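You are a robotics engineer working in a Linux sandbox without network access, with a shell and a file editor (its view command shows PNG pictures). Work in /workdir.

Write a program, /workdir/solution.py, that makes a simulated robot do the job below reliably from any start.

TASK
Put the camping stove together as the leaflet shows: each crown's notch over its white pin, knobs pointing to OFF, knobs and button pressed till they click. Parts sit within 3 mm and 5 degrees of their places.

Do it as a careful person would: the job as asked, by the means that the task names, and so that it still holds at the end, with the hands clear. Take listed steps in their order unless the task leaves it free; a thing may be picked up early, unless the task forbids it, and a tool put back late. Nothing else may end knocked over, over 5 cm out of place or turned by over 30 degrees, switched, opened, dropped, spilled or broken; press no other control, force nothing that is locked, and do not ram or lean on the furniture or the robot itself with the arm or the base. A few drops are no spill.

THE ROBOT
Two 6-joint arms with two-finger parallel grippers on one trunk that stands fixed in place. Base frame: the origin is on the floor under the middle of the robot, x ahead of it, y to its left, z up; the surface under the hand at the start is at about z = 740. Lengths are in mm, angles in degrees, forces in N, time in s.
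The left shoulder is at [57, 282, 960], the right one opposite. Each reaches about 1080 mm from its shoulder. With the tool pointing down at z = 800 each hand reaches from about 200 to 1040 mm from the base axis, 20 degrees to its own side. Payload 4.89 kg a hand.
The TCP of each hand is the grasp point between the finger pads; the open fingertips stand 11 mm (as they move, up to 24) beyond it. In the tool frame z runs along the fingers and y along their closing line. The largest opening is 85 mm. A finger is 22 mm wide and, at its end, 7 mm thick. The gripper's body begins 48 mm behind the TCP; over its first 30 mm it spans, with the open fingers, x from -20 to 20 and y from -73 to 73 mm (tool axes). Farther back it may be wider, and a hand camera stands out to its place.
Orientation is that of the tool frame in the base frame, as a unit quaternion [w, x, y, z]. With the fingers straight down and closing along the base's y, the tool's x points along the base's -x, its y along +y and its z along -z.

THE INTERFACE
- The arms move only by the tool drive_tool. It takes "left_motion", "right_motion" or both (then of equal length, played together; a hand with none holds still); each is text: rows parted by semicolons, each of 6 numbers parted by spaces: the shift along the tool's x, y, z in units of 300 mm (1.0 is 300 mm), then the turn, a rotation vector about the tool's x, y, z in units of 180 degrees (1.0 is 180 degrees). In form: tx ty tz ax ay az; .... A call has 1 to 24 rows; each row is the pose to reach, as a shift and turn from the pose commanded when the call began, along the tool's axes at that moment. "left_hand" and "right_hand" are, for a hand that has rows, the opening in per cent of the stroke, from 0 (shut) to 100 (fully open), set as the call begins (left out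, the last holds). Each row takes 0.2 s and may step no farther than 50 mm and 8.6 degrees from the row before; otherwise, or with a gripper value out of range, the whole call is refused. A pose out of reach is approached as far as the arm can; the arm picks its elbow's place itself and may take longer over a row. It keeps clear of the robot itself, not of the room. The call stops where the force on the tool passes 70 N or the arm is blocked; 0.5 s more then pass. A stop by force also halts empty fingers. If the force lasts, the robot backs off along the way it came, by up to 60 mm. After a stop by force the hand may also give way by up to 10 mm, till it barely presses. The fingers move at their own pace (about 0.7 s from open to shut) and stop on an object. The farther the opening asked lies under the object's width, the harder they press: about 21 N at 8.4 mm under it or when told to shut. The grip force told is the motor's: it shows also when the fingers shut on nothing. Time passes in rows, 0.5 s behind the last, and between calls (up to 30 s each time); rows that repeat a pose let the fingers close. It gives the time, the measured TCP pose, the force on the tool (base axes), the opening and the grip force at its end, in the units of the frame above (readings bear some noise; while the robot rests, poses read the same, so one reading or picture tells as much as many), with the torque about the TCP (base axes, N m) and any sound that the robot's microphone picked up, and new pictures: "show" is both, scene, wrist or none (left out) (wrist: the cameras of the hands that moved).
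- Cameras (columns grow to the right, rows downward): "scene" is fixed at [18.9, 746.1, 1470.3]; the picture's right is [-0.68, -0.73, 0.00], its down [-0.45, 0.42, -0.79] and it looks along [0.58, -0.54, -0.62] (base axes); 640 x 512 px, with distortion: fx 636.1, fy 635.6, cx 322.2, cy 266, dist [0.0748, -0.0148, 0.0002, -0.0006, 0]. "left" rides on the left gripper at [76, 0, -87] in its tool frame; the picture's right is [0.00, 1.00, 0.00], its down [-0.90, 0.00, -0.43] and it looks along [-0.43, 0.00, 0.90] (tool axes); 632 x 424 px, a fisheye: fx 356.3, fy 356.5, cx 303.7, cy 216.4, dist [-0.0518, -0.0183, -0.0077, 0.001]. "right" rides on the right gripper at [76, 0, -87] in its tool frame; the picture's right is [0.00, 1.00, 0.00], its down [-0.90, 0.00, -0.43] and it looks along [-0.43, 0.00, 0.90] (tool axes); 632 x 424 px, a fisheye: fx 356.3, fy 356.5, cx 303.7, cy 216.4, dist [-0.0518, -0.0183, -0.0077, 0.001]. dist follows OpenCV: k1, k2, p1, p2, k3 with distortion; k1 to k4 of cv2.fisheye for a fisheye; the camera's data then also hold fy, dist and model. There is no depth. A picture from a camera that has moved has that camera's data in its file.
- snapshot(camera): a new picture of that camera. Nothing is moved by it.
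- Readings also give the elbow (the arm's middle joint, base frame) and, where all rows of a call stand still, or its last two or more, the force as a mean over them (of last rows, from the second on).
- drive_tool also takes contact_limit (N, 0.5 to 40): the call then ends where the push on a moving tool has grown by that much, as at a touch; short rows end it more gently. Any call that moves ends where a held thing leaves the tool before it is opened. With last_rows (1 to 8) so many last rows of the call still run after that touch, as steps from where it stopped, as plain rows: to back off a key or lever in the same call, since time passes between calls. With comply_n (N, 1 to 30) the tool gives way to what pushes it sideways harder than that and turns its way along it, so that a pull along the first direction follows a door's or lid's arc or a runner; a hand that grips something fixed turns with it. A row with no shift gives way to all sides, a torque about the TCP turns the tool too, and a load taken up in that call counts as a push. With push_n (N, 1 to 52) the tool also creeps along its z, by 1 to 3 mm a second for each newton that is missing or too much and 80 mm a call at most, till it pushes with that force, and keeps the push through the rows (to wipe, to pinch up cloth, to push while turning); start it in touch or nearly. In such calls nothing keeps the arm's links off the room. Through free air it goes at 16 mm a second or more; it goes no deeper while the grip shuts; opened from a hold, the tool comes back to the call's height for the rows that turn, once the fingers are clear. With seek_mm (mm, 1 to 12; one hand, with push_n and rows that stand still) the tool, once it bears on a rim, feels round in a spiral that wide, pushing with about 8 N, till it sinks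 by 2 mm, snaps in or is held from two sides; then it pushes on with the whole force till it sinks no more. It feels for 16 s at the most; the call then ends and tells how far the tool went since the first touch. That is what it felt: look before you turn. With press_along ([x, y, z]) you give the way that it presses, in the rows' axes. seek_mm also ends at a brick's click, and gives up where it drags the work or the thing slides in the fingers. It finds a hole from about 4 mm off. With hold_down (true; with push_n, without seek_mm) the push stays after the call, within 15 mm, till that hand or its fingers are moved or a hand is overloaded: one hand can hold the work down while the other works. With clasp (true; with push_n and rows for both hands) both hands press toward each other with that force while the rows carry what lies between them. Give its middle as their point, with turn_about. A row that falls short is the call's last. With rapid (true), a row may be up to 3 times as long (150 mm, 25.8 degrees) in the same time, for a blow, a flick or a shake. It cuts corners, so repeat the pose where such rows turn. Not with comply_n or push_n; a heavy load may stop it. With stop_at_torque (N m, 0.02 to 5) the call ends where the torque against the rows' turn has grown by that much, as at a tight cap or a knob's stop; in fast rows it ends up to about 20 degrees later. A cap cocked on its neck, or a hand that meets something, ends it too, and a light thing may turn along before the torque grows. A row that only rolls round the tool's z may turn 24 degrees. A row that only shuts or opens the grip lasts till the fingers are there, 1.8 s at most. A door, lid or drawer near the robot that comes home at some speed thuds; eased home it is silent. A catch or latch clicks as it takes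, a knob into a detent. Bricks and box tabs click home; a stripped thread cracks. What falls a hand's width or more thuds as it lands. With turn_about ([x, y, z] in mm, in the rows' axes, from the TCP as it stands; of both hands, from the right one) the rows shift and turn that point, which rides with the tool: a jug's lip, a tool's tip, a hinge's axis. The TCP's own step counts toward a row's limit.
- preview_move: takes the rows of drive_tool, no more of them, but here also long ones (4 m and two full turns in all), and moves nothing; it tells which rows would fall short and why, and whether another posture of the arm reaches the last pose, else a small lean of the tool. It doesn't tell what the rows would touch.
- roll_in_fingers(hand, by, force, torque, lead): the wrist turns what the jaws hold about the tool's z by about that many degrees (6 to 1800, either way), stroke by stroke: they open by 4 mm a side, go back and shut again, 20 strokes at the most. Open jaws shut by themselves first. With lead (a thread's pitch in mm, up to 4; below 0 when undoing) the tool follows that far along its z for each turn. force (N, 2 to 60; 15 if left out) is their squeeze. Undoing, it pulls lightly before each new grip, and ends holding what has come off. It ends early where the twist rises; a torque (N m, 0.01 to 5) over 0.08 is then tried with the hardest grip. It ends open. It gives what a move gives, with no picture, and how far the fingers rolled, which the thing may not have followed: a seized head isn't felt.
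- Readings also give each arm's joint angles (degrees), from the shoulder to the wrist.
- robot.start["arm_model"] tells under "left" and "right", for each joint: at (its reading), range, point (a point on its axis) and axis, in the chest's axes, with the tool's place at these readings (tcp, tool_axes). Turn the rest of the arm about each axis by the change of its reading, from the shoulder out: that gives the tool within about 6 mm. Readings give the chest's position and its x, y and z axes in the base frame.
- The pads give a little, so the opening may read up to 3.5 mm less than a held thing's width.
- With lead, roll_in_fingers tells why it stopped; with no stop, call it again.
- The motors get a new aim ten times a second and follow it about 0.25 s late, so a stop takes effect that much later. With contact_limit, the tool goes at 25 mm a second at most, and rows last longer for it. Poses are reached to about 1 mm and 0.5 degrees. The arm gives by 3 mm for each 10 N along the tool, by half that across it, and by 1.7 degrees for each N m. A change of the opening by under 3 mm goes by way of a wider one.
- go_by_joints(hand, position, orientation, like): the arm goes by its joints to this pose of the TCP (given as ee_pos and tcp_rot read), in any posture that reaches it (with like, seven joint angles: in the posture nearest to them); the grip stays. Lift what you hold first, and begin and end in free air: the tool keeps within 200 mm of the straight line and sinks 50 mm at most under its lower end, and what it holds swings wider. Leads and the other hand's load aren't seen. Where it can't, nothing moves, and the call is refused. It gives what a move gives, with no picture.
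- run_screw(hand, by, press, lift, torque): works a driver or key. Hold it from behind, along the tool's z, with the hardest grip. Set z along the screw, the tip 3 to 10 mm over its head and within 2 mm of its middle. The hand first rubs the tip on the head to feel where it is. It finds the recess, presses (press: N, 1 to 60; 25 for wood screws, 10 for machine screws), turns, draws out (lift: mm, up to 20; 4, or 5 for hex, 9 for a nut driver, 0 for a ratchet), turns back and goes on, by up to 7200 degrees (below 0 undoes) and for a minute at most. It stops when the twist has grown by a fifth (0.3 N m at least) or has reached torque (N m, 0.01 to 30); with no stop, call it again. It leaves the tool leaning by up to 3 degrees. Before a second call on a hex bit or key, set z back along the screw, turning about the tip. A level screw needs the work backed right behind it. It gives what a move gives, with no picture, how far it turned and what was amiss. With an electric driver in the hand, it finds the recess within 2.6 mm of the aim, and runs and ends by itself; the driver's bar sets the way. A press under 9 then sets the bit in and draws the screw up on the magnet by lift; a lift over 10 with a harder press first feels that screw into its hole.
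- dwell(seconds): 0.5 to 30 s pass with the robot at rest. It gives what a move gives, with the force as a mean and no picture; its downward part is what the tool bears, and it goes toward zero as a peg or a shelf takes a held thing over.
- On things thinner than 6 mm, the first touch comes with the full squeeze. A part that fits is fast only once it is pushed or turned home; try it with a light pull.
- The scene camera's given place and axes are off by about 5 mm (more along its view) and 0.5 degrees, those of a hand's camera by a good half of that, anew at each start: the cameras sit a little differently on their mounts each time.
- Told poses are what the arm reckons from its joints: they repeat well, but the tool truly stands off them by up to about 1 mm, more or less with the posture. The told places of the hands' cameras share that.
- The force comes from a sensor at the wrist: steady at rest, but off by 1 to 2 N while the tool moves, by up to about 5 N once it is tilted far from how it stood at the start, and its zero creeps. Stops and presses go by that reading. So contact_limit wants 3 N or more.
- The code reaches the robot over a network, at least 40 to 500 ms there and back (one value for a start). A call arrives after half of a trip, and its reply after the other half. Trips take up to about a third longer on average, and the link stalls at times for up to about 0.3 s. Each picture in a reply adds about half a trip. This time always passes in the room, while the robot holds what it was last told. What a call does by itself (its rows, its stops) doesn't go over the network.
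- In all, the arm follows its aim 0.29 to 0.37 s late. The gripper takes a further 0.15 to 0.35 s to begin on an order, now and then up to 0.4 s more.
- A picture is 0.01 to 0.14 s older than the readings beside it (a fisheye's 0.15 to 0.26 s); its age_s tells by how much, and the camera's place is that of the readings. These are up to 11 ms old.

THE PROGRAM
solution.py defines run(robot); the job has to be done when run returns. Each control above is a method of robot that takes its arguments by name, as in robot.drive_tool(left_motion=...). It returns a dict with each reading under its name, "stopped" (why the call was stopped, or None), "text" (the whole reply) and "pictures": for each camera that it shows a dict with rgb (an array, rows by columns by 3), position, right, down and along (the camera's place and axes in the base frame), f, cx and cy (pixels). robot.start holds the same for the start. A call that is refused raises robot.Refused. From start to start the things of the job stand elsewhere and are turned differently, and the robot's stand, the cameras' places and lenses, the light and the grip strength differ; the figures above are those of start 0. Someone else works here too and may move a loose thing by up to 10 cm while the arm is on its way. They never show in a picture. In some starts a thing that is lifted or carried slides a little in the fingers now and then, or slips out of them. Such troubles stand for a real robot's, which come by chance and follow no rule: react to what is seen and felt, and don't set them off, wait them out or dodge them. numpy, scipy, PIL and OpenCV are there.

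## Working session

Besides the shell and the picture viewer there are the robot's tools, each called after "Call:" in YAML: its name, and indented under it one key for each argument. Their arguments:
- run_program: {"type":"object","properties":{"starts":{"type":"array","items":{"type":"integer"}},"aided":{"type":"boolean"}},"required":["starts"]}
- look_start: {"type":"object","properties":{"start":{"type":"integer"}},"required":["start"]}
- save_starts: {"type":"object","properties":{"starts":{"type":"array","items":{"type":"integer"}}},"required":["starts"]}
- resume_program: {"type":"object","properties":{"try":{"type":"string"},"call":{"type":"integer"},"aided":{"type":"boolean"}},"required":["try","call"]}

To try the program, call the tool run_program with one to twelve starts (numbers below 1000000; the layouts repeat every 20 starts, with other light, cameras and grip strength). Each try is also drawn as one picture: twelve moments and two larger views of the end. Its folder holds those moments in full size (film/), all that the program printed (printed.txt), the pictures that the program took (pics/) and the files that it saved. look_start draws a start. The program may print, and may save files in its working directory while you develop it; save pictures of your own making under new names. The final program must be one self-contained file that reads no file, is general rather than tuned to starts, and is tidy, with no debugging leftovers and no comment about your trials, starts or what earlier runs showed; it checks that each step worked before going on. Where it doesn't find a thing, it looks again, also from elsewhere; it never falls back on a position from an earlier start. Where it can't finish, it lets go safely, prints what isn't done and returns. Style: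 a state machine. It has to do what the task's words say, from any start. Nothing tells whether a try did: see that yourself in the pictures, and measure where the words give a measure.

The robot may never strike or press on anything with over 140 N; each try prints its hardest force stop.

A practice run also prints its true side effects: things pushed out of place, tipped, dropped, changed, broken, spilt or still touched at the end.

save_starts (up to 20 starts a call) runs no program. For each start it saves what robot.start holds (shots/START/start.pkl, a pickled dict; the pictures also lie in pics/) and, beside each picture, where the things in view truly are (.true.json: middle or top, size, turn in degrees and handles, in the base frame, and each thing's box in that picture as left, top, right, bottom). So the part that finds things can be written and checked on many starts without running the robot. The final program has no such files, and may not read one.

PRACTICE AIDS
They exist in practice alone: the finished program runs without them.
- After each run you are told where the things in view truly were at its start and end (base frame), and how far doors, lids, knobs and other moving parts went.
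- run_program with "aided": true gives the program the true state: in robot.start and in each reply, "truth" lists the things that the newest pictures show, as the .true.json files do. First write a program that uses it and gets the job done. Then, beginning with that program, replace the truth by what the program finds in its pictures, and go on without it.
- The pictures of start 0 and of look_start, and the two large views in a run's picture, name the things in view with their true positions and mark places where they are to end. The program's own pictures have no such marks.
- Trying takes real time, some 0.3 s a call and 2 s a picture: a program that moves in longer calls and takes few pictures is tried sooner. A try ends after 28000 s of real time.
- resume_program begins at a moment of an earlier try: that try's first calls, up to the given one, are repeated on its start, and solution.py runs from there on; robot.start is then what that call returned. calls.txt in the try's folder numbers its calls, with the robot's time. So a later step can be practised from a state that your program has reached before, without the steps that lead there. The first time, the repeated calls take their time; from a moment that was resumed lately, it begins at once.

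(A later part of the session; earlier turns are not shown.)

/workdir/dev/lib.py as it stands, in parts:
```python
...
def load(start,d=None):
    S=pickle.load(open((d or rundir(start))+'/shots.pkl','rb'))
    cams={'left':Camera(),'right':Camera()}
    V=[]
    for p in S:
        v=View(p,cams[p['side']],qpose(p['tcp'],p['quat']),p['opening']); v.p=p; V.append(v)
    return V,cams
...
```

```bash
cd /workdir; cat dev/src/h_job.py
```

```text
# --------------------------------------------------------------------------
# The job
# --------------------------------------------------------------------------

LOOKOUTS = ((420, 130), (720, 130), (720, 450), (420, 450))     # x, and y towards the arm's own side
LOOKOUT_Z = 1080.0
LOOKOUT_YAWS = (0, 70, -70)
PARKING = (400, 540)
ENTRY = 26.0                # height over its seat at which a part is lined up
TOUCH = 5.0
PRESS_FORCE = 14.0
STIFFNESS = 2.4             # of the arm, in N per mm
MOST_TRIES = 12


class State(Enum):
    SURVEY = auto()
    CALIBRATE = auto()
    CHOOSE = auto()
    SEARCH = auto()
    STUDY = auto()
    APPROACH = auto()
    GRASP = auto()
    CARRY = auto()
    ALIGN = auto()
    SEAT = auto()
    PRESS = auto()
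    SET_DOWN = auto()
    RELEASE = auto()
    CHECK = auto()
    PUSH = auto()
    REVIEW = auto()
    FINISH = auto()
    END = auto()


class Job:
    """The state machine: each state is the method of its name, and returns the next state."""

    def __init__(self, robot):
        self.robot, self.world = robot, World()
        self.part = self.plan = None
        self.arms = [Arm(robot, side, self.hear) for side in ("left", "right")]
        self.views = [arm.view for arm in self.arms]
        self.rounds = self.reviews = 0
        self.hold = None            # the held part's pose in the tool frame
        self.width = None           # the opening that it was gripped with
        self.goal = None            # where it is being put
        self.leads = []             # points where a part that is being searched for may lie
        self.failures = []          # (arm, tool pose) of grips that failed
        self.misses = 0             # times that the held part didn't go in
        self.pushes = 0             # times that it was pushed after letting go
        self.free_force = None      # the force reading just before a touch

    def run(self):
        state = State.SURVEY
        while state is not State.END:
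            try:
                state = getattr(self, state.name.lower())()
            except Exception as trouble:
                print(f"Can't go on in {state.name}: {trouble!r}")
                state = State.END if state is State.FINISH else State.FINISH
        undone = [part.name for part in self.world.parts if not part.done]
        print(f"Not done: {', '.join(undone)}." if undone else "The stove is put together.")

    # -- Moving and looking ------------------------------------------------

    @property
    def arm(self):
        return self.plan.arm

    def hear(self, sound):
        if self.part is not None and sound in ("snap", "click", "pop"):
            self.part.clicked = sound != "pop"

    def park(self, arm):
        place = tool_pose((PARKING[0], arm.outward * PARKING[1], LOOKOUT_Z))
        if gap_between(arm.tool, place) > 20:
            arm.move(*plan_route(self.world, arm, place, round(arm.opening)), rest=1)

    def travel(self, arm, goal, opening=STROKE):
        """Takes an empty hand to a pose, the other one out of its way, and takes a picture."""
        self.park(self.arms[arm is self.arms[0]])
        route = plan_route(self.world, arm, goal, opening)
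        return arm.move(*route, opening=opening, rest=3, look=True)

    def look_round(self):
        """Pictures of the whole table, each round from other sides than the last."""
        yaw, views = LOOKOUT_YAWS[self.rounds % len(LOOKOUT_YAWS)], []
        self.rounds += 1
        for arm, (x, y) in itertools.product(self.arms, LOOKOUTS):
            lookout = tool_pose((x, arm.outward * y, LOOKOUT_Z), arm.outward * yaw)
            if self.travel(arm, self.world.vantage(arm, lookout)):
                views.append(arm.view)
        return views

    def look_over(self, arm, point, height, rolls, standoff=0.0):
        """Pictures from over a point or from a little short of it, the hand turned by each of the rolls."""
        views = []
        for roll in rolls:
            lookout = arm.pointing_down((*point[:2], height), roll) @ pose_at((standoff, 0, 0))
            if self.travel(arm, self.world.vantage(arm, lookout)):
                views.append(arm.view)
        return views

    def nearest_arm(self, pose):
        return min(self.arms, key=lambda arm: np.linalg.norm(arm.shoulder - pose[:3, 3]))

    def held(self):
        return [] if self.hold is None else [(self.part.kind.model, self.arm.tool @ self.hold)]

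    def holding(self):
        return self.arm.opening > max(self.width / 2, self.width - 8)

    def stove_in(self, view, others=()):
        """The stove's pose as this view shows it; None if it isn't where it was."""
        others = [*others, *self.world.loose(self.part)]
        found = fit([view], self.world.assembly(), self.world.stove, others,
                    leeway((1.5, 1.5, 0.7, 0.1, 0.1, 0.3)), 3.0)
        return found.pose if found.support > 0.3 and found.count > 30 else None

    def anchored(self, views, others=()):
        """The views, their places corrected by how they show the stove."""
        for view in views:
            stove = self.stove_in(view, others)
            if stove is not None:
                view.tool = self.world.stove @ inverse(stove) @ view.tool
        return views

    def inspect(self, part, views):
        """Measures the pose of a part that should be about where it was put. Tells how well it shows."""
        prior = leeway((3, 3, 2, 3, 3, 5 if part.kind.period else 0.01))
        found = fit_part(views, part.kind, part.pose, self.world.scene(part), prior, 3.0)
        if found.quality > CONVINCING:
            part.pose = found.pose
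        return found.quality

    def refind_stove(self, arm):
        """Looks for the stove from above, also with a part in the hand. Tells whether it was found."""
        for roll in (0, 60, -60):
            lookout = self.world.vantage(arm, arm.pointing_down((*self.world.stove[:2, 3], LOOKOUT_Z), roll))
            if arm.move(*plan_route(self.world, arm, lookout, round(arm.opening)), rest=3, look=True):
                stove = find_stove([arm.view], self.world.assembly(), self.held())
                if stove is not None:
                    self.world.move_stove(stove)
                    return True
        return False

    def lose_part(self):
        """Notes that the part fell from the hand."""
        self.part.pose, self.hold = self.arm.tool @ self.hold, None
        self.arm.move(raised(self.arm.tool, 30), rest=3)
        return State.SEARCH

    def put_aside(self):
        """Changes the plan so that the held part goes to a free spot, to be gripped anew."""
        arm, part, grip = self.arm, self.part, self.plan.grip
        way = np.eye(4) if self.plan.seating else shifted(self.goal, -np.r_[self.goal[:2, 3], TABLE_Z])
        plans = [Plan(arm, grip, levelled(part.pose), False, 100.0)]
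        for spot in self.world.free_spots(self.arms, part):
            end = spot @ way @ grip.tool
            cost = self.world.effort(arm, end, grip.width, grip.width + RELEASE_GAP, self.world.solids(part))
            plans.append(Plan(arm, grip, spot @ way, False, cost + gap_between(arm.tool, end) / 2000))
        self.plan, self.misses = min(plans, key=lambda plan: plan.cost), 0
        part.tries += 1
        return State.FINISH if part.tries > MOST_TRIES + 1 else State.CARRY

    def ease_off(self):
        """Takes the push off the tool."""
        push = self.arm.force[2] - self.free_force[2]
        self.arm.move(raised(self.arm.tool, max(0, push - 1) / STIFFNESS), rest=1)

    def height_left(self):
        return (self.arm.tool @ self.hold)[2, 3] - self.goal[2, 3]

    # -- States ------------------------------------------------------------

    def survey(self):
        """Finds the stove, and the leaflet that stands near it."""
        self.views += self.look_round()
        if self.rounds == 1:
            for arm in self.arms:
                balance_colours(arm.camera, [view for view in self.views if view.camera is arm.camera])
        self.world.stove = find_stove(self.views)
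        if self.world.stove is not None:
            self.world.leaflet = find_leaflet(self.views, self.world.stove)
        if self.world.leaflet is None and self.rounds < len(LOOKOUT_YAWS):
            return State.SURVEY
        return State.FINISH if self.world.stove is None else State.CALIBRATE

    def calibrate(self):
        """Calibrates the cameras on the stove, then finds the parts."""
        middle = apply(self.world.stove, (-30, 0, 0))
        for arm in reversed(self.arms):
            self.views += self.look_over(arm, middle, CARRY_Z, (-90, 0, 90))
        self.world.stove = calibrate(self.views, self.world.stove)
        self.world.find(self.views, self.world.parts)
        self.world.pair_twins()
        self.world.map_room(self.views)
        self.views.clear()
        return State.CHOOSE

    def choose(self):
        """Takes up the leaflet's next step, and plans how to hold and where to take its part."""
        due = next((part for part in self.world.parts if not part.done), None)
        if due is None:
            return State.REVIEW
        part = self.part = self.world.topmost(due)
        part.done = False
        part.tries += 1
        if part.tries > MOST_TRIES:
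            return State.FINISH
        if part.pose is None:
            return State.SEARCH
        self.plan = plan_part(self.world, self.arms, part, part is due, self.failures)
        if self.plan is None:
            self.failures.clear()
        return State.SEARCH if self.plan is None else State.APPROACH

    def search(self):
        """Looks for the part round where it was last seen; with no such place, all over the table."""
        part, world = self.part, self.world
        if part.pose is None:
            area, views = WORK_AREA, self.look_round()
            world.find(views, [other for other in world.parts if not other.done])
            world.pair_twins()
        else:
            area, arm = around(part.pose, 320), self.nearest_arm(part.pose)
            views = self.look_over(arm, part.pose[:3, 3], LOOKOUT_Z - 80, (-110, 0, 110), 70)
            world.find(views, [part], area)
        if part.pose is not None and not part.lifted and not part.doubtful:
            return State.CHOOSE
        self.leads = [] if part.pose is None else [apply(part.pose, part.kind.model.middle)]
        self.leads += clumps(world.evidence(views, part), part.kind.model, area, 2)
        part.pose = None
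        return State.STUDY

    def study(self):
        """Looks closely at each lead from all sides, till one shows how the part lies."""
        best = Fit(None, quality=FAINT)
        for lead in self.leads:
            arm = self.nearest_arm(pose_at(lead))
            views = self.look_over(arm, lead, lead[2] + 120, (-150, -50, 50, 150), 60)
            best = max(best, self.world.study(views, self.part, lead), key=lambda found: found.quality)
            if best.quality > CONVINCING:
                break
        self.part.pose, self.part.doubtful = best.pose, best.quality < CONVINCING
        return State.CHOOSE

    def approach(self):
        """Brings the hand over the part, and makes sure of where the part is."""
        part, grip, expected = self.part, self.plan.grip, settled(self.part.pose)
        above = backed(expected @ grip.tool, APPROACH)
        if not self.travel(self.arm, above, grip.opening) or not alike(self.arm.tool, above):
            self.failures.append((self.arm, expected @ grip.tool))
            return State.CHOOSE
        if grip.rough:
            return State.GRASP
        found = examine([self.arm.view], part.kind, expected, self.world.scene(part))
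        if found.quality < (FAINT if part.lifted and not self.plan.seating else CONVINCING):
            self.failures.append((self.arm, expected @ grip.tool))
            return State.SEARCH
        spin = yaw_of(inverse(expected) @ found.pose)
        turned = wrapped(spin, part.kind.period or 360)
        part.pose = found.pose @ pose_at(yaw=turned - spin)
        return State.GRASP if gap_between(part.pose, expected) < 8 and abs(turned) < 15 else State.CHOOSE

    def grasp(self):
        """Comes down gently, shuts the fingers and checks the width between them."""
        arm, part, grip = self.arm, self.part, self.plan.grip
        at_grip = settled(part.pose) @ grip.tool
        arm.move(backed(at_grip, APPROACH - 15))
        arm.move(at_grip, shift=4, rest=2, contact_limit=TOUCH)
        if np.linalg.norm(arm.tool[:3, 3] - at_grip[:3, 3]) < 3.5:
            arm.move(opening=0, rest=4)
            if abs(arm.opening - grip.width) < (0.35 * grip.width if grip.rough else 2.5):
                self.hold, self.width, part.lifted = inverse(grip.tool), arm.opening, True
                self.misses = self.pushes = 0
                return State.CARRY
            arm.move(opening=grip.opening, rest=4)
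        arm.move(backed(at_grip, APPROACH))
        self.failures.append((arm, at_grip))
        return State.SEARCH

    def carry(self):
        """Lifts the part and takes it over its goal."""
        arm, plan = self.arm, self.plan
        self.goal = self.world.stove @ plan.goal if plan.seating else plan.goal
        above = raised(self.goal @ inverse(self.hold), APPROACH)
        if arm.tool[2, 3] < (self.part.pose @ plan.grip.tool)[2, 3] + 10:
            arm.move(raised(arm.tool, APPROACH), shift=15)
        if self.holding() and not arm.stopped:
            load = (self.part.kind.model, self.hold)
            route = plan_route(self.world, arm, above, plan.grip.width, load, [self.part])
            arm.move(*route, shift=30, rest=3, look=plan.seating)
        if arm.stopped:
            arm.move(rest=4, look=True)
        if not self.holding():
            return self.lose_part()
        if gap_between(arm.tool, above) > 5:
            self.misses += 1
            return State.CARRY if self.misses < 3 else State.FINISH
        return State.ALIGN if plan.seating else State.SET_DOWN

    def align(self):
        """Lines the part up over its seat, by how one picture shows both."""
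        arm, part, grip = self.arm, self.part, self.plan.grip
        for _ in range(5):
            found = find_hold(arm.view, part.kind, grip, self.hold, self.world.scene(part))
            if found.quality < PLAUSIBLE:
                return self.put_aside()
            self.hold = inverse(arm.tool) @ found.pose
            slid = step_between(np.eye(4), self.hold @ grip.tool)
            if np.linalg.norm(slid[:3]) > 11 or np.linalg.norm(slid[3:]) > 14:
                return self.put_aside()
            stove = self.stove_in(arm.view, self.held())
            if stove is None:
                self.misses += 1
                return State.CARRY if self.misses < 4 and self.refind_stove(arm) else self.put_aside()
            self.goal = stove @ self.plan.goal
            if not part.kind.period and self.height_left() < ENTRY + 5:
                self.goal = self.goal @ pose_at(yaw=yaw_of(found.pose) - yaw_of(self.goal))
            step = step_between(found.pose, raised(self.goal, ENTRY))
            if np.linalg.norm(step[:2]) < 1.5 and abs(step[2]) < 5 and np.linalg.norm(step[3:]) < 2.5:
                break
            arm.move(raised(self.goal @ inverse(self.hold), ENTRY), shift=12, rest=3, look=True)
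            if not self.holding() or arm.stopped:
                arm.move(rest=4, look=True)
                if not self.holding():
                    return self.lose_part()
        return State.SEAT

    def seat(self):
        """Lowers the part till it bears, and checks that it has come all the way down."""
        arm, seated = self.arm, self.goal @ inverse(self.hold)
        arm.move(raised(seated, ENTRY - 3), rest=2)
        self.free_force = arm.force
        arm.move(raised(seated, -4), shift=2, contact_limit=TOUCH)
        arm.move(rest=2)
        if not self.holding():
            return self.lose_part()
        if self.part.kind.clicks:
            return State.PRESS
        return State.RELEASE if self.height_left() < 2.5 else self.try_again()

    def try_again(self):
        """After a part has come down on a rim."""
        self.misses += 1
        if self.misses > 2 and self.height_left() < 5:
            return State.RELEASE
        self.arm.move(raised(self.goal @ inverse(self.hold), ENTRY + 10), shift=8, rest=3, look=True)
        return State.ALIGN if self.misses < 4 else self.put_aside()

    def press_down(self):
        """Goes down in small steps till the part has clicked and bears, or the push is as hard as need be."""
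        for _ in range(14):
            push = self.arm.force[2] - self.free_force[2]
            if push > (TOUCH if self.part.clicked else PRESS_FORCE) or not self.arm.move(
                    raised(self.arm.tool, -2), shift=1, rest=3):
                break

    def press(self):
        """Presses the held knob or button onto its stem, feeling for the hole if it stands on top."""
        self.press_down()
        if not self.part.clicked and self.height_left() > 5 and self.misses and self.holding():
            self.ease_off()
            self.arm.move(rest=2, push_n=PRESS_FORCE - 2, seek_mm=4, press_along=list(-self.arm.tool[2, :3]))
        if not self.holding():
            return self.lose_part()
        if self.part.clicked or self.height_left() < 5:
            return State.RELEASE
        self.ease_off()
        return self.try_again()

    def set_down(self):
        """Puts the part on the table; if something stands in the way, elsewhere."""
        self.free_force = self.arm.force
        self.arm.move(raised(self.goal @ inverse(self.hold), -12), shift=3, contact_limit=TOUCH)
        self.arm.move(rest=2)
        if self.height_left() < 20:
            return State.RELEASE
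        self.arm.move(raised(self.goal @ inverse(self.hold), APPROACH + 20), shift=15)
        self.world.block(self.goal)
        return self.put_aside()

    def release(self):
        """Lets go, and rises clear of the part."""
        self.ease_off()
        held, self.hold = self.arm.tool @ self.hold, None
        below = pose_at((*held[:2, 3], self.goal[2, 3]), yaw_of(held))
        self.part.pose = self.goal if self.plan.seating else below
        self.arm.move(opening=round(self.width + RELEASE_GAP), rest=4)
        self.arm.move(raised(self.arm.tool, APPROACH), shift=15, rest=3, look=True)
        return State.CHECK if stands_level(self.goal) and not self.part.doubtful else State.SEARCH

    def check(self):
        """Looks at how the part has come to rest; in doubt, also from two other sides."""
        part, world, expected = self.part, self.world, self.part.pose
        solid = [(part.kind.model, expected)]
        views = self.anchored([self.arm.view], solid) if self.plan.seating else [self.arm.view]
        if self.inspect(part, views) < CONVINCING or (self.plan.seating and not world.in_place(part)):
            more = self.look_over(self.arm, expected[:3, 3], expected[2, 3] + 130, (-70, 70))
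            part.pose = expected
            if self.inspect(part, views + self.anchored(more, solid)) < CONVINCING:
                return State.SEARCH
        if not self.plan.seating:
            part.pose = levelled(part.pose)
            return State.CHOOSE
        if part.kind.clicks and not part.clicked:
            return State.PUSH if self.pushes < 2 and world.in_place(part, 3.0, 6.0, 8.0) else State.CHOOSE
        part.done = world.in_place(part) or (part.tries > 3 and world.in_place(part, 2.9, 4.6))
        return State.CHOOSE

    def push(self):
        """Presses a knob or button that sits on its stem home with the shut fingers."""
        arm, part = self.arm, self.part
        self.pushes += 1
        facing = (self.goal @ self.plan.grip.tool)[:3, :3]
        top = pose_at(apply(part.pose, part.kind.model.high[2] * UP), rotation=facing)
        on_top = top @ pose_at(-fingertip(0) * UP)
        if self.travel(arm, raised(on_top, APPROACH), 0):
            arm.move(raised(on_top, 12), shift=10, rest=2)
            self.free_force = arm.force
            arm.move(raised(on_top, -8), shift=2, contact_limit=TOUCH)
            self.press_down()
            arm.move(raised(on_top, APPROACH), shift=15)
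            arm.move(opening=STROKE / 2, rest=4, look=True)
        part.pose = self.goal
        return State.CHECK

    def review(self):
        """A last look at the whole stove; a part that is no longer in its place is done again."""
        world, views = self.world, []
        self.reviews += 1
        for y, roll in ((-SIDE_Y, -40), (SIDE_Y, 40)):
            point = apply(world.stove, (-20, y, 0))
            arm = self.nearest_arm(pose_at(point))
            views += self.anchored(self.look_over(arm, point, CARRY_Z, (roll, -roll)))
        for part in world.parts:
            last = part.pose
            quality = self.inspect(part, best_views(views, part.kind.model, last, []))
            part.done = world.in_place(part, 3.5, 6.0) and (quality > FAINT or len(views) < 4)
            part.pose = last if part.done else part.pose
        return State.FINISH if self.reviews > 2 or all(part.done for part in world.parts) else State.CHOOSE

    def finish(self):
        """Puts down what is still held, and takes the hands away."""
        if self.hold is not None:
            self.arm.move(raised(self.arm.tool, TABLE_Z - self.arm.tool[2, 3]), shift=5, contact_limit=TOUCH)
            self.arm.move(opening=round(self.width + RELEASE_GAP), rest=4)
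            self.arm.move(raised(self.arm.tool, APPROACH), shift=15)
            self.hold = None
        for arm in self.arms:
            self.park(arm)
        return State.END


def run(robot):
    Job(robot).run()
```

```bash
cd /workdir/runs/024_start48; ls pics film | tr '\n' ' '; python3 - <<'E'
import json,glob,cv2,numpy as np
fs=sorted(glob.glob('pics/*.png'))[-12:]
ims=[]
for f in fs:
    j=json.load(open(f[:-4]+'.json'))
    print(f,{k:j[k] for k in ('position','along','down') if k in j})
    im=cv2.resize(cv2.imread(f),(474,318)); cv2.putText(im,f[5:],(5,15),0,0.5,(0,255,255),1); ims.append(im)
cv2.imwrite('/workdir/dev/m.png',np.vstack([np.hstack(ims[i:i+3]) for i in range(0,12,3)]))
E
```

```text
film: 00_0s.png 01_243s.png 02_907s.png 03_1373s.png 04_2550s.png 05_3849s.png 06_5239s.png 07_7132s.png 08_9706s.png 09_11322s.png 10_13207s.png 11_14796s.png  pics: 000_left.json 000_left.png 000_right.json 000_right.png 000_scene.json 000_scene.png 002_left.json 002_left.png 004_left.json 004_left.png 005_left.json 005_left.png 007_left.json 007_left.png 010_right.json 010_right.png 011_right.json 011_right.png 013_right.json 013_right.png 014_right.json 014_right.png 016_right.json 016_right.png 018_right.json 018_right.png 019_right.json 019_right.png 022_left.json 022_left.png 024_left.json 024_left.png 025_left.json 025_left.png 027_left.json 027_left.png 034_left.json 034_left.png 036_left.json 036_left.png 043_left.json 043_left.png 046_right.json 046_right.png 053_right.json 053_right.png 054_right.json 054_right.png 062_right.json 062_right.png 064_left.json 064_left.png 070_left.json 070_left.png 072_left.json 072_left.png 079_left.json 079_left.png 080_left.json 080_left.png 086_left.json 086_left.png 088_left.json 088_left.png 091_right.json 091_right.png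 093_right.json 093_right.png 094_right.json 094_right.png 097_right.json 097_right.png 098_right.json 098_right.png 099_right.json 099_right.png 100_right.json 100_right.png 106_left.json 106_left.png 111_right.json 111_right.png 117_right.json 117_right.png 118_right.json 118_right.png pics/088_left.png {'position': [557.2, 4.0, 986.2], 'along': [0.2292, -0.3656, -0.9021], 'down': [0.4796, -0.7641, 0.4315]}
pics/091_right.png {'position': [592.9, 86.5, 1085.7], 'along': [0.0127, -0.4295, -0.903], 'down': [0.0318, -0.9025, 0.4297]}
pics/093_right.png {'position': [462.3, -114.2, 1086.6], 'along': [0.3989, 0.1551, -0.9038], 'down': [0.8374, 0.3402, 0.428]}
pics/094_right.png {'position': [695.0, -169.5, 1085.0], 'along': [-0.2892, 0.3245, -0.9006], 'down': [-0.5971, 0.6743, 0.4347]}
pics/097_right.png {'position': [576.3, -14.8, 955.7], 'along': [-0.2727, -0.329, -0.904], 'down': [-0.5749, -0.6978, 0.4273]}
pics/098_right.png {'position': [371.5, -51.5, 956.0], 'along': [0.3703, -0.2187, -0.9028], 'down': [0.7813, -0.4524, 0.4301]}
pics/099_right.png {'position': [444.1, -248.9, 954.5], 'along': [0.1463, 0.413, -0.8989], 'down': [0.3013, 0.8469, 0.4382]}
pics/100_right.png {'position': [624.3, -143.4, 955.5], 'along': [-0.4256, 0.0734, -0.9019], 'down': [-0.8884, 0.1556, 0.4319]}
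pics/106_left.png {'position': [371.8, -140.5, 921.0], 'along': [0.6249, 0.0538, -0.7789], 'down': [-0.7746, -0.0824, -0.6272]}
pics/111_right.png {'position': [381.8, -82.3, 905.2], 'along': [0.575, -0.2618, -0.7751], 'down': [-0.7086, 0.3142, -0.6318]}
pics/117_right.png {'position': [383.1, -82.0, 984.5], 'along': [0.5596, -0.2734, -0.7823], 'down': [-0.7056, 0.338, -0.6228]}
pics/118_right.png {'position': [383.1, -82.2, 988.6], 'along': [0.5593, -0.2734, -0.7826], 'down': [-0.7059, 0.3379, -0.6226]}
```

View /workdir/dev/m.png

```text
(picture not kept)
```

```bash
cd /workdir; cat dev/src/g_plan.py; cat dev/z_harness.py
```

```text
# --------------------------------------------------------------------------
# The table, and planning on it
# --------------------------------------------------------------------------

CARRY_Z = 950.0
APPROACH = 60.0             # height over a grip or a goal from which the hand comes straight down
LINK_RADIUS = 55.0
STEEPEST_LEAN = 68.0
RELEASE_GAP = 14.0
CONVINCING = 0.38           # least quality of a fit that counts as a sighting
PLAUSIBLE = 0.24            # the same for a part that is known to be there
FAINT = 0.14                # the same for a part that may lie half hidden or in deep shade


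class World:
    """What stands on the table."""

    def __init__(self):
        self.stove = self.leaflet = self.room = None
        self.parts = [Part(*step) for step in LEAFLET_STEPS]

    def fixtures(self):
        return [(model, pose) for model, pose in ((STOVE, self.stove), (LEAFLET, self.leaflet))
                if pose is not None]

    def solids(self, *without):
        return self.fixtures() + [(part.kind.model, part.pose) for part in self.parts
                                  if part.pose is not None and part not in without]

    def scene(self, *without):
        return self.solids(*without) + [(TABLE, TABLE_POSE)]

    def loose(self, *without):
        """The scene less the stove and what is in place on it."""
        done = [part for part in self.parts if part.done]
        return [solid for solid in self.scene(*done, *without) if solid[0] is not STOVE]

    def assembly(self):
        """The model of the stove with the parts that are in place."""
        added = [shape.placed(inverse(self.stove) @ part.pose)
                 for part in self.parts if part.done for shape in part.kind.model.shapes]
        return Model(*STOVE.shapes, *added, pitch=2.0)

    def sightings(self, views, kinds, area):
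        """Fits of upright parts of these kinds on the table and on the stove, each with its kind."""
        mosaic = Mosaic(views, area, 2.5, self.fixtures())
        covered = [np.all(np.abs(apply(inverse(pose), np.c_[mosaic.cells, mosaic.cells[:, 0]])
                                 - model.middle)[:, :2] < (model.high - model.middle)[:2], axis=1)
                   for model, pose in self.fixtures()]
        levels = ((TABLE_Z, ~np.any(covered, axis=0), 8), (self.stove[2, 3], covered[0], 3))
        return [(kind, examine(views, kind, match.pose, self.scene()))
                for kind, (level, allowed, count) in itertools.product(kinds, levels)
                for match in mosaic.matches(kind.pattern, level, kind.radius + 10, count=count,
                                            allowed=allowed)]

    def find(self, views, parts, area=WORK_AREA):
        """Looks for parts that stand upright; those not found are left without a pose."""
        for part in parts:
            part.pose = None
        sightings = self.sightings(views, {part.kind for part in parts}, area)
        for kind, found in sorted(sightings, key=lambda sighting: -sighting[1].quality):
            taken = any(gap_between(part.pose, found.pose) < 20 for part in self.parts
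                        if part.pose is not None and not (part.done and part.kind is not kind))
            missing = [part for part in parts if part.kind is kind and part.pose is None]
            if missing and not taken and found.quality > CONVINCING:
                missing[0].pose = found.pose

    def evidence(self, views, part):
        return [Evidence(view, part.kind.model.shapes[0].material, self.scene(part), self.room_at)
                for view in views]

    def study(self, views, part, lead):
        """Fits a part that may lie in any way at about this point."""
        kind, near = part.kind, pose_at(lead)
        starts = [found.pose for _, found in self.sightings(views, [kind], around(near, 2 * kind.radius + 30))
                  if gap_between(found.pose, near) < kind.radius + 10]
        starts += [pose @ pose_at(kind.model.high[2] * UP, rotation=DOWN) for pose in starts]
        starts += likely_poses(self.evidence(views, part), kind, lead)
        return fit_fallen(views, kind, starts, self.scene(part))

    def pair_twins(self):
        """Of two like parts, gives each to the nearer place."""
        for a, b in itertools.combinations([part for part in self.parts if not part.done], 2):
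            if a.kind is b.kind and b.pose is not None and (a.pose is None or (
                    (a.pose - b.pose)[:2, 3] @ (a.seat(self.stove) - b.seat(self.stove))[:2, 3] < 0)):
                a.pose, b.pose = b.pose, a.pose

    def topmost(self, part):
        """The part itself, or the last of the later ones that lie over its seat."""
        later = self.parts[self.parts.index(part) + 1:]
        return [part, *(other for other in later if other.pose is not None
                        and gap_between(other.pose, part.seat(self.stove)) < 30)][-1]

    def in_place(self, part, shift=2.5, angle=3.5, proud=0.0):
        """Whether a part is within these bounds of its seat, or stands up to so much proud of it."""
        off = inverse(part.seat(self.stove)) @ part.pose
        off[2, 3] -= np.clip(off[2, 3], 0, proud)
        turned = wrapped(yaw_of(off), part.kind.period) if part.kind.period else 0
        return np.linalg.norm(off[:3, 3]) < shift and max(tilt_of(off), abs(turned)) < angle

    def move_stove(self, pose):
        for part in self.parts:
            if part.done:
                part.pose = pose @ inverse(self.stove) @ part.pose
        self.stove = pose

    def map_room(self, views):
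        """Notes how far each place is from whatever is neither bare table nor a known thing."""
        mosaic = Mosaic(views, WORK_AREA, 5.0, [])
        free = np.any([(likeness[:, WOOD] > 0.3) & (weight[:, 0] > 0.003)
                       for likeness, weight in mosaic.sights(TABLE_Z)], axis=0)
        cells = np.c_[mosaic.cells, np.full(len(free), TABLE_Z)]
        for model, pose in self.solids():
            free |= np.all(np.abs(apply(inverse(pose), cells) - model.middle)[:, :2]
                           < (model.high - model.middle)[:2] + 15, axis=1)
        free = cv2.morphologyEx(free.reshape(mosaic.shape).astype(np.uint8), cv2.MORPH_CLOSE, np.ones((3, 3)))
        self.room = mosaic.pitch * cv2.distanceTransform(np.pad(free[1:-1, 1:-1], 1), cv2.DIST_L2, 5)

    def block(self, pose):
        """Notes that something unknown stands at a place."""
        cells = WORK_AREA[0] + 5.0 * np.moveaxis(np.indices(self.room.shape), 0, -1)
        self.room = np.clip(np.linalg.norm(cells - pose[:2, 3], axis=-1) - 30, 0, self.room)

    def room_at(self, points):
        cells = np.clip(np.round((points[:, :2] - WORK_AREA[0]) / 5), 0, np.array(self.room.shape) - 1)
        return self.room[tuple(cells.astype(int).T)]

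    def clearance(self, arm, tool, opening, solids, load=None):
        """How near the hand, its load (model, pose in the tool frame) and the arm come to the solids."""
        moving = [(hand_model(opening), tool)] + ([(load[0], tool @ load[1])] if load else [])
        joints = arm.posture(tool).joints
        links = np.vstack([np.linspace(a, b, 6) for a, b in zip(joints, joints[1:])])
        nearest = 40.0
        for model, pose in solids:
            if links[:, 2].min() - LINK_RADIUS < pose[2, 3] + model.high[2] + nearest:
                nearest = min(nearest, model.distance(apply(inverse(pose), links)).min() - LINK_RADIUS)
            for thing, place in moving:
                apart = np.linalg.norm(apply(pose, model.middle) - apply(place, thing.middle))
                if apart < model.extent + thing.extent + nearest:
                    nearest = min(nearest, separation((model, pose), (thing, place), nearest))
        return nearest

    def effort(self, arm, tool, width, opening, solids):
        """The cost of bringing a hand down to a pose where it holds this width; infinite if it can't."""
        low, back = arm.posture(tool), backed(tool, APPROACH)
        spare = min(arm.posture(high).spare for high in (back, raised(tool, APPROACH)))
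        if not low.within(8) or spare < 6 or self.clearance(arm, tool, width, [(TABLE, TABLE_POSE)]) < 0:
            return np.inf
        passed = [tool, backed(tool, APPROACH / 2), back] if lean_of(tool) > 20 else [tool]
        clearance = min(self.clearance(arm, each, opening, solids) for each in passed)
        skin = apply(tool, hand_model(opening).skin)
        room = self.room_at(skin[skin[:, 2] < TABLE_Z + 200]).min(initial=30)
        return np.inf if clearance < 1.5 else (
            3 * max(0, 1 - clearance / 25) ** 2 + 0.8 * (1 - room / 30) + (abs(low.roll) / 170) ** 2
            + max(0, 1 - spare / 30) + max(0, low.spare - 590) / 25)

    def vantage(self, arm, tool):
        """The nearest pose, higher or towards the shoulder, that the arm reaches clear of everything."""
        inward = unit((arm.shoulder - tool[:3, 3]) * (1, 1, 0))
        steps = grid(range(0, 400, 10), range(0, 120, 20))
        for pull, rise in sorted(steps, key=lambda step: step @ (1, 1.5)):
            drawn = shifted(tool, pull * inward + rise * UP)
            if arm.posture(drawn).spare > 10 and self.clearance(arm, drawn, STROKE, self.solids()) > 30:
                return drawn
        return within_reach(arm, raised(tool, 100))

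    def free_spots(self, arms, part):
        """Poses on the table where both hands can easily handle a part."""
        points = np.c_[grid(np.arange(300, 900, 20), np.arange(-300, 400, 20)), np.full(30 * 35, TABLE_Z)]
        room = self.room_at(points) + 20
        for model, pose in self.solids(part):
            room = np.minimum(room, model.distance(apply(inverse(pose), points))
                              + (0 if model in (STOVE, LEAFLET) else 20))
        room -= part.kind.radius
        stretch = np.max([np.linalg.norm(points[:, :2] - arm.shoulder[:2], axis=1) for arm in arms], axis=0)
        worth = np.minimum(room, 90) - np.maximum(stretch - 780, 0) - 0.02 * np.linalg.norm(
            points - part.seat(self.stove)[:3, 3], axis=1)
        spots = []
        for index in np.argsort(-worth):
            if room[index] > 30 and all(np.linalg.norm(points[index] - spot) > 70 for spot in spots):
                spots.append(points[index])
        return [pose_at(spot, yaw) for spot in spots[:4] for yaw in range(0, 360, 45)]

    def beside(self, part):
        """The solids that are in the way when a part is handled at its place on the stove."""
        stack = [other for other in self.parts if other.place == part.place and (other.done or other is part)]
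        return [solid for solid in self.solids(*stack) if solid[0] is not STOVE]


@dataclass
class Plan:
    arm: Arm
    grip: Grip
    goal: np.ndarray        # for the part: in the stove's frame if seating, else in the base frame
    seating: bool
    cost: float


def lean_cost(tool):
    return np.inf if lean_of(tool) > STEEPEST_LEAN else (max(0, lean_of(tool) - 26) / 25) ** 2


def alike(first, second):
    step = step_between(first, second)
    return np.linalg.norm(step[:3]) < 10 and np.linalg.norm(step[3:]) < 20


def fits_round(kind, grip):
    """Whether the open hand is clear of the very part that it is to grip."""
    return separation((hand_model(grip.opening), grip.tool), (kind.model, np.eye(4))) > 2


def ways_down(kind, grip):
    """Poses over a level in which a held part may be let go, with their costs.

    Where the hand can't lean enough to stand the part up, it stands it on an edge from which it tips upright.
    """
    slants = [0, *(abs(grip.pitch) - lean for lean in (30, 45, 60) if 5 < abs(grip.pitch) - lean <= 70)]
    for slant in slants:
        rotation = (DOWN @ grip.tool[:3, :3].T if grip.rough
                    else turn(np.copysign(slant, grip.pitch) * grip.tool[:3, 1]))
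        pose = pose_at(-(kind.model.skin @ rotation[2]).min() * UP, rotation=rotation)
        yield pose, (slant / 30) ** 2 + lean_cost(pose @ grip.tool)


def plan_transfer(world, arms, part, seating, failures):
    """The cheapest way to take a part to its seat, or else to a free spot, by no grip that has failed."""
    kind, pose, seat = part.kind, settled(part.pose), part.seat(world.stove)
    on_seat = gap_between(pose, seat) < 6 and tilt_of(pose) < 10
    at_start = world.beside(part) if on_seat else world.solids(part)
    if seating:
        goals = [seat @ pose_at(yaw=yaw) for yaw in np.arange(0, 360, kind.period or 15)]
        at_goal, options = world.beside(part), [grip for grip in kind.grips if abs(grip.pitch) < 20]
    else:
        goals, at_goal, options = world.free_spots(arms, part), world.solids(part), kind.grips
        if kind.clicks and part.lifted:
            options += rough_grips(kind, pose, 0 if part.doubtful else 20)

    best = Plan(None, None, None, seating, np.inf)
    picks = [(grip.cost + lean_cost(pose @ grip.tool), index, False, arm, grip)
             for index, (arm, grip) in enumerate(itertools.product(arms, options))]
    heapq.heapify(picks)
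    while picks and picks[0][0] < best.cost - 0.15:
        cost, index, checked, arm, grip = heapq.heappop(picks)
        start = pose @ grip.tool
        if not checked:
            has_failed = any(arm is other and alike(start, tool) for other, tool in failures)
            if not has_failed and fits_round(kind, grip):
                cost += world.effort(arm, start, grip.width, grip.opening, at_start)
                heapq.heappush(picks, (cost, index, True, arm, grip))
            continue
        for (way, way_cost), goal in itertools.product(ways_down(kind, grip), goals):
            end = goal @ way @ grip.tool
            total = cost + way_cost + gap_between(start, end) / 2000
            if total < best.cost:
                total += abs(arm.posture(end).roll - arm.posture(start).roll) / 400
                total += world.effort(arm, end, grip.width, grip.width + RELEASE_GAP, at_goal)
            if total < best.cost:
                best = Plan(arm, grip, inverse(world.stove) @ goal if seating else goal @ way, seating, total)
    return best


def plan_part(world, arms, part, due, failures):
    """Straight to the seat if the part is due, stands level and that goes well, else to a free spot."""
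    relay_cost, plans = 2.0, []
    if due and stands_level(part.pose) and not part.doubtful:
        plans.append(plan_transfer(world, arms, part, True, failures))
    if not plans or plans[0].cost >= 5:
        plans.append(plan_transfer(world, arms, part, False, failures))
    best = min(plans, key=lambda plan: plan.cost + relay_cost * (not plan.seating))
    return best if np.isfinite(best.cost) else None


def within_reach(arm, tool):
    """The pose, drawn towards the shoulder as far as the arm needs."""
    inward = unit((arm.shoulder - tool[:3, 3]) * (1, 1, 0))
    for pull in range(0, 400, 5):
        if arm.posture(shifted(tool, pull * inward)).spare > 10:
            return shifted(tool, pull * inward)
    return tool


def plan_route(world, arm, goal, opening, load=None, without=()):
    """Waypoints to a pose over the things on the table, drawn back from the leaflet as needed."""
    solids = world.scene(*without)
    routes = [[goal]] if gap_between(arm.tool, goal) < 130 else []
    lowest, highest = sorted((arm.tool[2, 3], goal[2, 3]))
    for height in [highest, highest + 25] * bool(load) + [max(CARRY_Z, lowest)]:
        overhead = [within_reach(arm, raised(tool, max(0, height - tool[2, 3]))) for tool in (arm.tool, goal)]
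        routes.append([*overhead, goal])
    for back in (80, 160, 240, 320):
        drawn = [shifted(tool, (-np.clip(tool[0, 3] - 400, 0, back), 0, 0)) for tool in overhead]
        routes.append([overhead[0], *drawn, overhead[1], goal])

    wanted = min([25] + [world.clearance(arm, tool, opening, solids, load) - 2 for tool in (arm.tool, goal)])
    best, least_risk = None, np.inf
    for route in routes:
        risk = 0.0
        for tool in arm.path(arm.tool, route, 30):
            risk += max(0, wanted - world.clearance(arm, tool, opening, solids, load))
            risk += 0 if arm.posture(tool).spare > 0 else 5
        if risk < least_risk:
            best, least_risk = route, risk
        if risk == 0:
            break
    return best




# ---- development harness ----
import pickle, time, traceback
_LOG=open('log.txt','w'); _SHOTS=[]; _CTX={'state':'','truth':{}, 'n':0,'job':None}
np.set_printoptions(precision=1,suppress=True,linewidth=220)
def log(*a): print(*a,file=_LOG,flush=True)
_NAMES={'drip dish':'drip dish','pan support':'pan support','large burner crown':'large crown','small burner crown':'small crown','large burner cover':'large cover','small burner cover':'small cover','stove knob':'knob','igniter button':'igniter button','camping stove':'stove'}
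def _tr(name,pose,period=360):
    ts=[t for t in _CTX['last'] if _NAMES.get(t['name'])==name]
    if not ts or pose is None: return '-'
    t=min(ts,key=lambda t:np.linalg.norm(np.array(t['centre'][:2])-pose[:2,3]))
    if name=='stove': q=pose_at((*t['centre'][:2],802),t['yaw']+90)@pose_at((-10,0,0))
    else: q=pose_at((*t['centre'][:2],t['foot_top_z'][0]),t['yaw']+90)
    return 'err%s yaw %.1f tilt %.1f/%s'%(pose[:3,3]-q[:3,3],wrapped(yaw_of(pose)-yaw_of(q),period) if period else 0,tilt_of(pose),t['tilt'])
def _f(f): return 'sup %.2f q %.2f n %d'%(f.support,f.quality,f.count)
class _Spy:
    def __init__(s,r): s.r=r; s.start=r.start; s.Refused=r.Refused; _CTX['last']=r.start.get('truth') or []; s.keep(r.start)
    def keep(s,rep):
        for side,p in (rep.get('pictures') or {}).items():
            if side=='scene': continue
            j=_CTX['job']
            _SHOTS.append(dict(call=_CTX['n'],side=side,state=_CTX['state'],tcp=np.array(rep[side+'_ee_pos']),quat=np.array(rep[side+'_tcp_rot']),opening=rep[side+'_opening'],truth=rep.get('truth'),
                **{k:p[k] for k in('f','fy','cx','cy','dist')}))
            _CTX['last']=rep.get('truth') or []
            if _CTX['state'] not in('search','study'): _CTX['all']={}
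            _CTX.setdefault('all',{}).update({(t['name'],round(t['centre'][0]/10),round(t['centre'][1]/10)):t for t in _CTX['last']})
    def drive_tool(s,**k):
        rep=s.r.drive_tool(**k); _CTX['n']+=1; s.keep(rep)
        side='left' if 'left_motion' in k else 'right'
        extra=[l[:110] for l in rep['text'].split('\n') if not l.startswith(('left','right','chest','clock'))]
        log('   #%d t%.0f'%(_CTX['n'],rep['clock']),side[0],'rows',k[side+'_motion'].count(';')+1,{a:b for a,b in k.items() if 'motion' not in a} or '',np.array(rep[side+'_ee_pos']),'F',np.array(rep.get(side+'_mean force') or rep[side+'_ft_force']),'op',rep[side+'_opening'],extra or '')
        return rep
_examine,_find_hold,_calibrate=examine,find_hold,calibrate
def examine(views,kind,pose,others):
    f=_examine(views,kind,pose,others)
    if len(views)==1 or f.quality>.22: log('      examine',kind.name,f.pose[:3,3],_f(f),_tr(kind.name,f.pose,kind.period) if len(views)==1 else '')
    return f
def find_hold(view,kind,grip,hold,others):
    f=_find_hold(view,kind,grip,hold,others); log('      hold',_f(f),'slid',step_between(np.eye(4),inverse(view.tool)@f.pose@grip.tool),_tr(kind.name,f.pose,kind.period)); return f
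def calibrate(views,stove):
    s=_calibrate(views,stove); log('      stove',s[:3,3],'%.2f'%yaw_of(s),_tr('stove',s),*[np.round(step_between(NOMINAL_MOUNT,a.camera.mount)*[1,1,1,10,10,10],1) for a in _CTX['job'].arms]); return s
_fit=fit
def fit(views,model,pose,others,prior,doubt):
    f=_fit(views,model,pose,others,prior,doubt); _CTX['fit']=f; return f
class _Job(Job):
    def stove_in(s,view,others=()):
        r=Job.stove_in(s,view,others); f=_CTX['fit']
        if _CTX['state']!='review': log('      stove_in',_f(f),step_between(s.world.stove,f.pose),_tr('stove',f.pose))
        return r
    def try_again(s): log('      MISS left %.1f'%s.height_left(),s.arm.force-s.free_force); return Job.try_again(s)
    def ease_off(s): log('      left %.1f'%s.height_left(),s.arm.force-s.free_force); return Job.ease_off(s)
    def put_aside(s): log('      PUT BACK'); return Job.put_aside(s)
    def lose_part(s): log('      LOST'); return Job.lose_part(s)
    def inspect(s,part,views):
        r=Job.inspect(s,part,views); f=_CTX['fit']; log('      inspect',part.name,len(views),_f(f),step_between(part.seat(s.world.stove),f.pose),_tr(part.kind.name,f.pose,part.kind.period)); return r
_STATES=[]
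_DROP=__DROP__
if isinstance(_DROP,dict):
    _F={k:list(v) for k,v in _DROP.items()}; _DROP=False
    def _take(s,*names):
        q=_F.get(s.part.name) or ['']
        if q[0] in names: log('      FAULT',q[0]); return q.pop(0)
    _seat,_carry,_press=Job.seat,Job.carry,Job.press
    def _fseat(s):
        _CTX['deaf']=bool(_take(s,'deaf'))
        f=_take(s,'yaw','offset','far')
        if f:
            s.goal=s.goal@(pose_at(yaw=9) if f=='yaw' else pose_at((2.5,2.5,0) if f=='offset' else (5,5,0)))
        return _seat(s)
    def _fcarry(s):
        if s.plan.seating and _take(s,'stove'): s.world.move_stove(s.world.stove@pose_at((-40,45,0),12))
        return _carry(s)
    def _fpress(s): return State.RELEASE if _take(s,'noclick') else _press(s)
    _hear=Job.hear
    Job.hear=lambda s,x: None if _CTX.get('deaf') and _CTX['state'] in('seat','press') else _hear(s,x)
    Job.seat,Job.carry,Job.press=_fseat,_fcarry,_fpress
if _DROP:
    _dropped=set(); _move=Arm.move
    def _dmove(a,*goals,**k):
        j=_CTX['job']
        if j and _CTX['state']=='carry' and k.get('shift')==30 and j.part.name not in _dropped and (_DROP is True or j.part.name in _DROP):
            _dropped.add(j.part.name); rng=np.random.default_rng(int(a.tool[0,3]*10))
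            poses=a.path(a.tool,goals,30); i=int(len(poses)*rng.uniform(0.3,0.9)); i=min(i,len(poses)-1)
            if i: _move(a,*poses[:i])
            _move(a,*poses[i:i+3],opening=j.plan.grip.width+8); log('      DROPPED at',apply(inverse(j.world.stove),(a.tool@j.hold)[:3,3]))
            _move(a,opening=0,rest=4); return False
        return _move(a,*goals,**k)
    Arm.move=_dmove; MOST_TRIES=7
    _finish=Job.finish
    def _dfinish(s):
        if s.part is not None and not s.part.done and s.hold is None:
            log('      SKIPPED'); s.world.parts.remove(s.part); s.part=None; return State.CHOOSE
        return _finish(s)
    Job.finish=_dfinish
_study=World.study
def _lstudy(w,views,part,lead):
    f=_study(w,views,part,lead); T=[t for t in _CTX['all'].values() if _NAMES.get(t['name'])==part.kind.name]
    t=min(T,key=lambda t:np.linalg.norm(t['centre']-lead)) if T else None
    if f.pose is None: log('      study nothing'); return f
    m=apply(f.pose,part.kind.model.middle)
    log('      study',len(views),_f(f),'at',apply(inverse(w.stove),m),'tilt %.0f'%tilt_of(f.pose),'TRUE',t and (m-t['centre'],t['tilt'])); return f
World.study=_lstudy
def _wrap(name):
    m=getattr(Job,name)
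    def w(s):
        _CTX['state']=name; t=time.process_time()
        log(name.upper(),s.part.name if s.part else '')
        _STATES.append((_CTX['n'],name,copy.deepcopy(dict(stove=s.world.stove,leaflet=s.world.leaflet,parts=[(p.pose,p.done) for p in s.world.parts],part=s.part and s.part.name,hold=s.hold,goal=s.goal,
            cams=[(a.camera.mount,a.camera.wood) for a in s.arms],plan=s.part and s.plan and (s.plan.arm.side,s.part.kind.grips.index(s.plan.grip) if s.plan.grip in s.part.kind.grips else None,s.plan.goal,s.plan.seating)))))
        r=m(s)
        if name=='choose' and r is State.APPROACH: log('      plan',s.plan.arm.side,'pitch',s.plan.grip.pitch,'w',s.plan.grip.width,'seating',s.plan.seating,'cost %.1f'%s.plan.cost,'ROUGH'*s.plan.grip.rough,'lean %.0f slant %.0f'%(lean_of(s.part.pose@s.plan.grip.tool),tilt_of(s.plan.goal)),s.part.pose[:3,3])
        if time.process_time()-t>3: log('      cpu %.0f'%(time.process_time()-t))
        _CTX.setdefault('seq',[]).append(name)
        return r
    setattr(_Job,name,w)
for _s in State:
    if _s is not State.END: _wrap(_s.name.lower())
def run(robot):
    j=_Job(_Spy(robot)); _CTX['job']=j
    try: j.run()
    except Exception: log(traceback.format_exc()); print(traceback.format_exc()[-400:])
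    finally: pickle.dump((_SHOTS,_STATES),open('meta.pkl','wb'))
    q=_CTX['seq']; print('calls',_CTX['n'],{k:q.count(k) for k in('search','study','approach','grasp','align','set_down')})
```

```bash
cd /workdir; cat dev/src/e_parts.py
```

```text
# --------------------------------------------------------------------------
# The parts, and how to hold them
# --------------------------------------------------------------------------

PITCHES = (0, 10, -10, 18, -18, 26, -26)
STEEP_PITCHES = tuple(sign * pitch for pitch in range(40, 116, 15) for sign in (1, -1))
ALL_ROUND = tuple(range(0, 360, 15))


@dataclass(frozen=True, eq=False)
class Grip:
    tool: np.ndarray        # the tool's pose in the part's frame
    width: float            # the opening that holds the part
    opening: float          # the opening to come down with
    pitch: float
    cost: float
    rough: bool = False     # it takes the part anyhow, at about that width


def grips(yaws, tips, width, opening, offset=(0, 0), cost=0.0):
    """Grips at these yaws with the fingertips this high, each also pitched about the closing line."""
    found = []
    for yaw, pitch in itertools.product(yaws, PITCHES):
        height = tips + 8 * np.sin(np.radians(abs(pitch)))
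        at_tips = pose_at(yaw=yaw) @ tool_pose((*offset, height), lean=(0, -pitch))
        tool = at_tips @ pose_at(-fingertip(width) * UP)
        found.append(Grip(tool, width, opening, pitch, cost + abs(pitch) / 12))
    return tuple(found)


def steep_grips(yaws, height, width, offset=(0, 0)):
    """Grips from the side on a point at this height, for turning a fallen part back up."""
    found = []
    for yaw, pitch, aside in itertools.product(yaws, STEEP_PITCHES, (0, 5, -5, 9, -9)):
        at_point = pose_at(yaw=yaw) @ tool_pose((*offset, height), lean=(0, -pitch))
        tool = at_point @ pose_at((aside, 0, 4 - fingertip(width)))
        found.append(Grip(tool, width, round(width + 12), pitch, 2.5 + abs(pitch) / 120 + abs(aside) / 8))
    return tuple(found)


def rough_grips(kind, pose, cost):
    """Grips from above on the middle of a small part at this pose, for taking it out into the open."""
    found, width = [], 2 * kind.radius
    for yaw, pitch in itertools.product(ALL_ROUND, PITCHES):
        at_middle = inverse(pose) @ tool_pose(apply(pose, kind.model.middle), yaw, (0, -pitch))
        tool = at_middle @ pose_at((0.4 * kind.radius - fingertip(width)) * UP)
        found.append(Grip(tool, width, round(1.6 * width), pitch, cost + abs(pitch) / 12, True))
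    return tuple(found)


@dataclass(frozen=True, eq=False)
class Kind:
    name: str
    model: Model
    radius: float
    period: float           # turn after which it looks the same; 0 for a round part
    seat: float             # height of its foot over the stove's top when in place
    pattern: tuple
    grips: tuple
    clicks: bool = False
    spins: tuple = (0,)     # turns about its axis that give it different silhouettes


def disc_pattern(material, radius, height):
    return (Patch(material, height, ring(0, radius - 2)),
            Patch(material, height, ring(radius + 4, radius + 9), False))


def ring_pattern(material, inner, outer, height):
    return (Patch(material, height, ring(inner, outer)),
            Patch(material, height, ring(inner - 18, inner - 8), False),
            Patch(material, height, ring(outer + 7, outer + 13), False))


def crown_kind(name, radius):
    """A crown is best held with its notch towards the camera, and never by the notch."""
    options = steep_grips(ALL_ROUND, 14, 2 * radius)
    for yaw, side in itertools.product(range(-60, 61, 15), (0, 180)):
        options += grips([yaw + side], 10, 2 * radius, 2 * radius + 20, cost=(yaw / 90) ** 2 + side / 600)
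    return Kind(name, crown_model(radius), radius, 360, 5, disc_pattern(BRASS, radius, 16), options)


def cover_kind(name, radius):
    return Kind(name, cover_model(radius), radius, 0, 20, disc_pattern(BLACK, radius, 10),
                grips(ALL_ROUND, 7, 2 * radius, 2 * radius + 20) + steep_grips(ALL_ROUND, 7.5, 2 * radius))


DRIP_DISH = Kind("drip dish", DISH, 55, 0, 0, ring_pattern(STEEL, 37, 52, 8),
                 grips(ALL_ROUND, 6.5, 4.4, 24, (0, 54)) + grips(ALL_ROUND, 6.5, 4.4, 24, (0, -54)))
LARGE_CROWN, SMALL_CROWN = crown_kind("large crown", 28.5), crown_kind("small crown", 22.5)
LARGE_COVER, SMALL_COVER = cover_kind("large cover", 29), cover_kind("small cover", 23)
PAN_SUPPORT = Kind("pan support", support_model(), 67, 90, 0, ring_pattern(BLACK, 58, 63.5, 5),
                   grips(PRONGS, 38, 4.8, 24, (-38, 0)) + grips(PRONGS, 38, 4.8, 24, (38, 0), cost=0.3)
                   + steep_grips(PRONGS, 18, 4.8, (-63, 0)) + steep_grips(PRONGS, 18, 4.8, (63, 0)),
                   spins=tuple(range(0, 90, 15)))
STOVE_KNOB = Kind("knob", KNOB, 16.5, 360, 2, disc_pattern(BLACK, 16.5, 11),
                  grips((0, 180), 14, 12, 28) + grips(ALL_ROUND, 3.5, 35.5, 52, cost=2.5)
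                  + steep_grips(ALL_ROUND, 5, 35.5),
                  clicks=True, spins=tuple(range(0, 180, 30)))
IGNITER = Kind("igniter button", BUTTON, 10.5, 0, 2, disc_pattern(ORANGE, 10.5, 11),
               grips(ALL_ROUND, 6, 21, 39) + steep_grips(ALL_ROUND, 5, 21) + steep_grips(ALL_ROUND, 9, 21),
               clicks=True)

# The leaflet's steps: what goes where on the stove.
LEFT_BURNER, RIGHT_BURNER = (BURNER_X, SIDE_Y), (BURNER_X, -SIDE_Y)
LEAFLET_STEPS = (
    ("left drip dish", DRIP_DISH, LEFT_BURNER), ("right drip dish", DRIP_DISH, RIGHT_BURNER),
    ("large crown", LARGE_CROWN, LEFT_BURNER), ("small crown", SMALL_CROWN, RIGHT_BURNER),
    ("large cover", LARGE_COVER, LEFT_BURNER), ("small cover", SMALL_COVER, RIGHT_BURNER),
    ("left pan support", PAN_SUPPORT, LEFT_BURNER), ("right pan support", PAN_SUPPORT, RIGHT_BURNER),
    ("left knob", STOVE_KNOB, (STEM_X, SIDE_Y)), ("right knob", STOVE_KNOB, (STEM_X, -SIDE_Y)),
    ("igniter button", IGNITER, (STEM_X, 0)))


@dataclass(eq=False)
class Part:
    """A part with its place on the stove, and what is known of it."""
    name: str
    kind: Kind
    place: tuple
    pose: np.ndarray = None
    done: bool = False
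    doubtful: bool = False  # whether the pictures left it open how it lies
    lifted: bool = False    # whether it has been in the hand, and so may have fallen
    clicked: bool = False
    tries: int = 0

    def seat(self, stove):
        return stove @ pose_at((*self.place, self.kind.seat))
```

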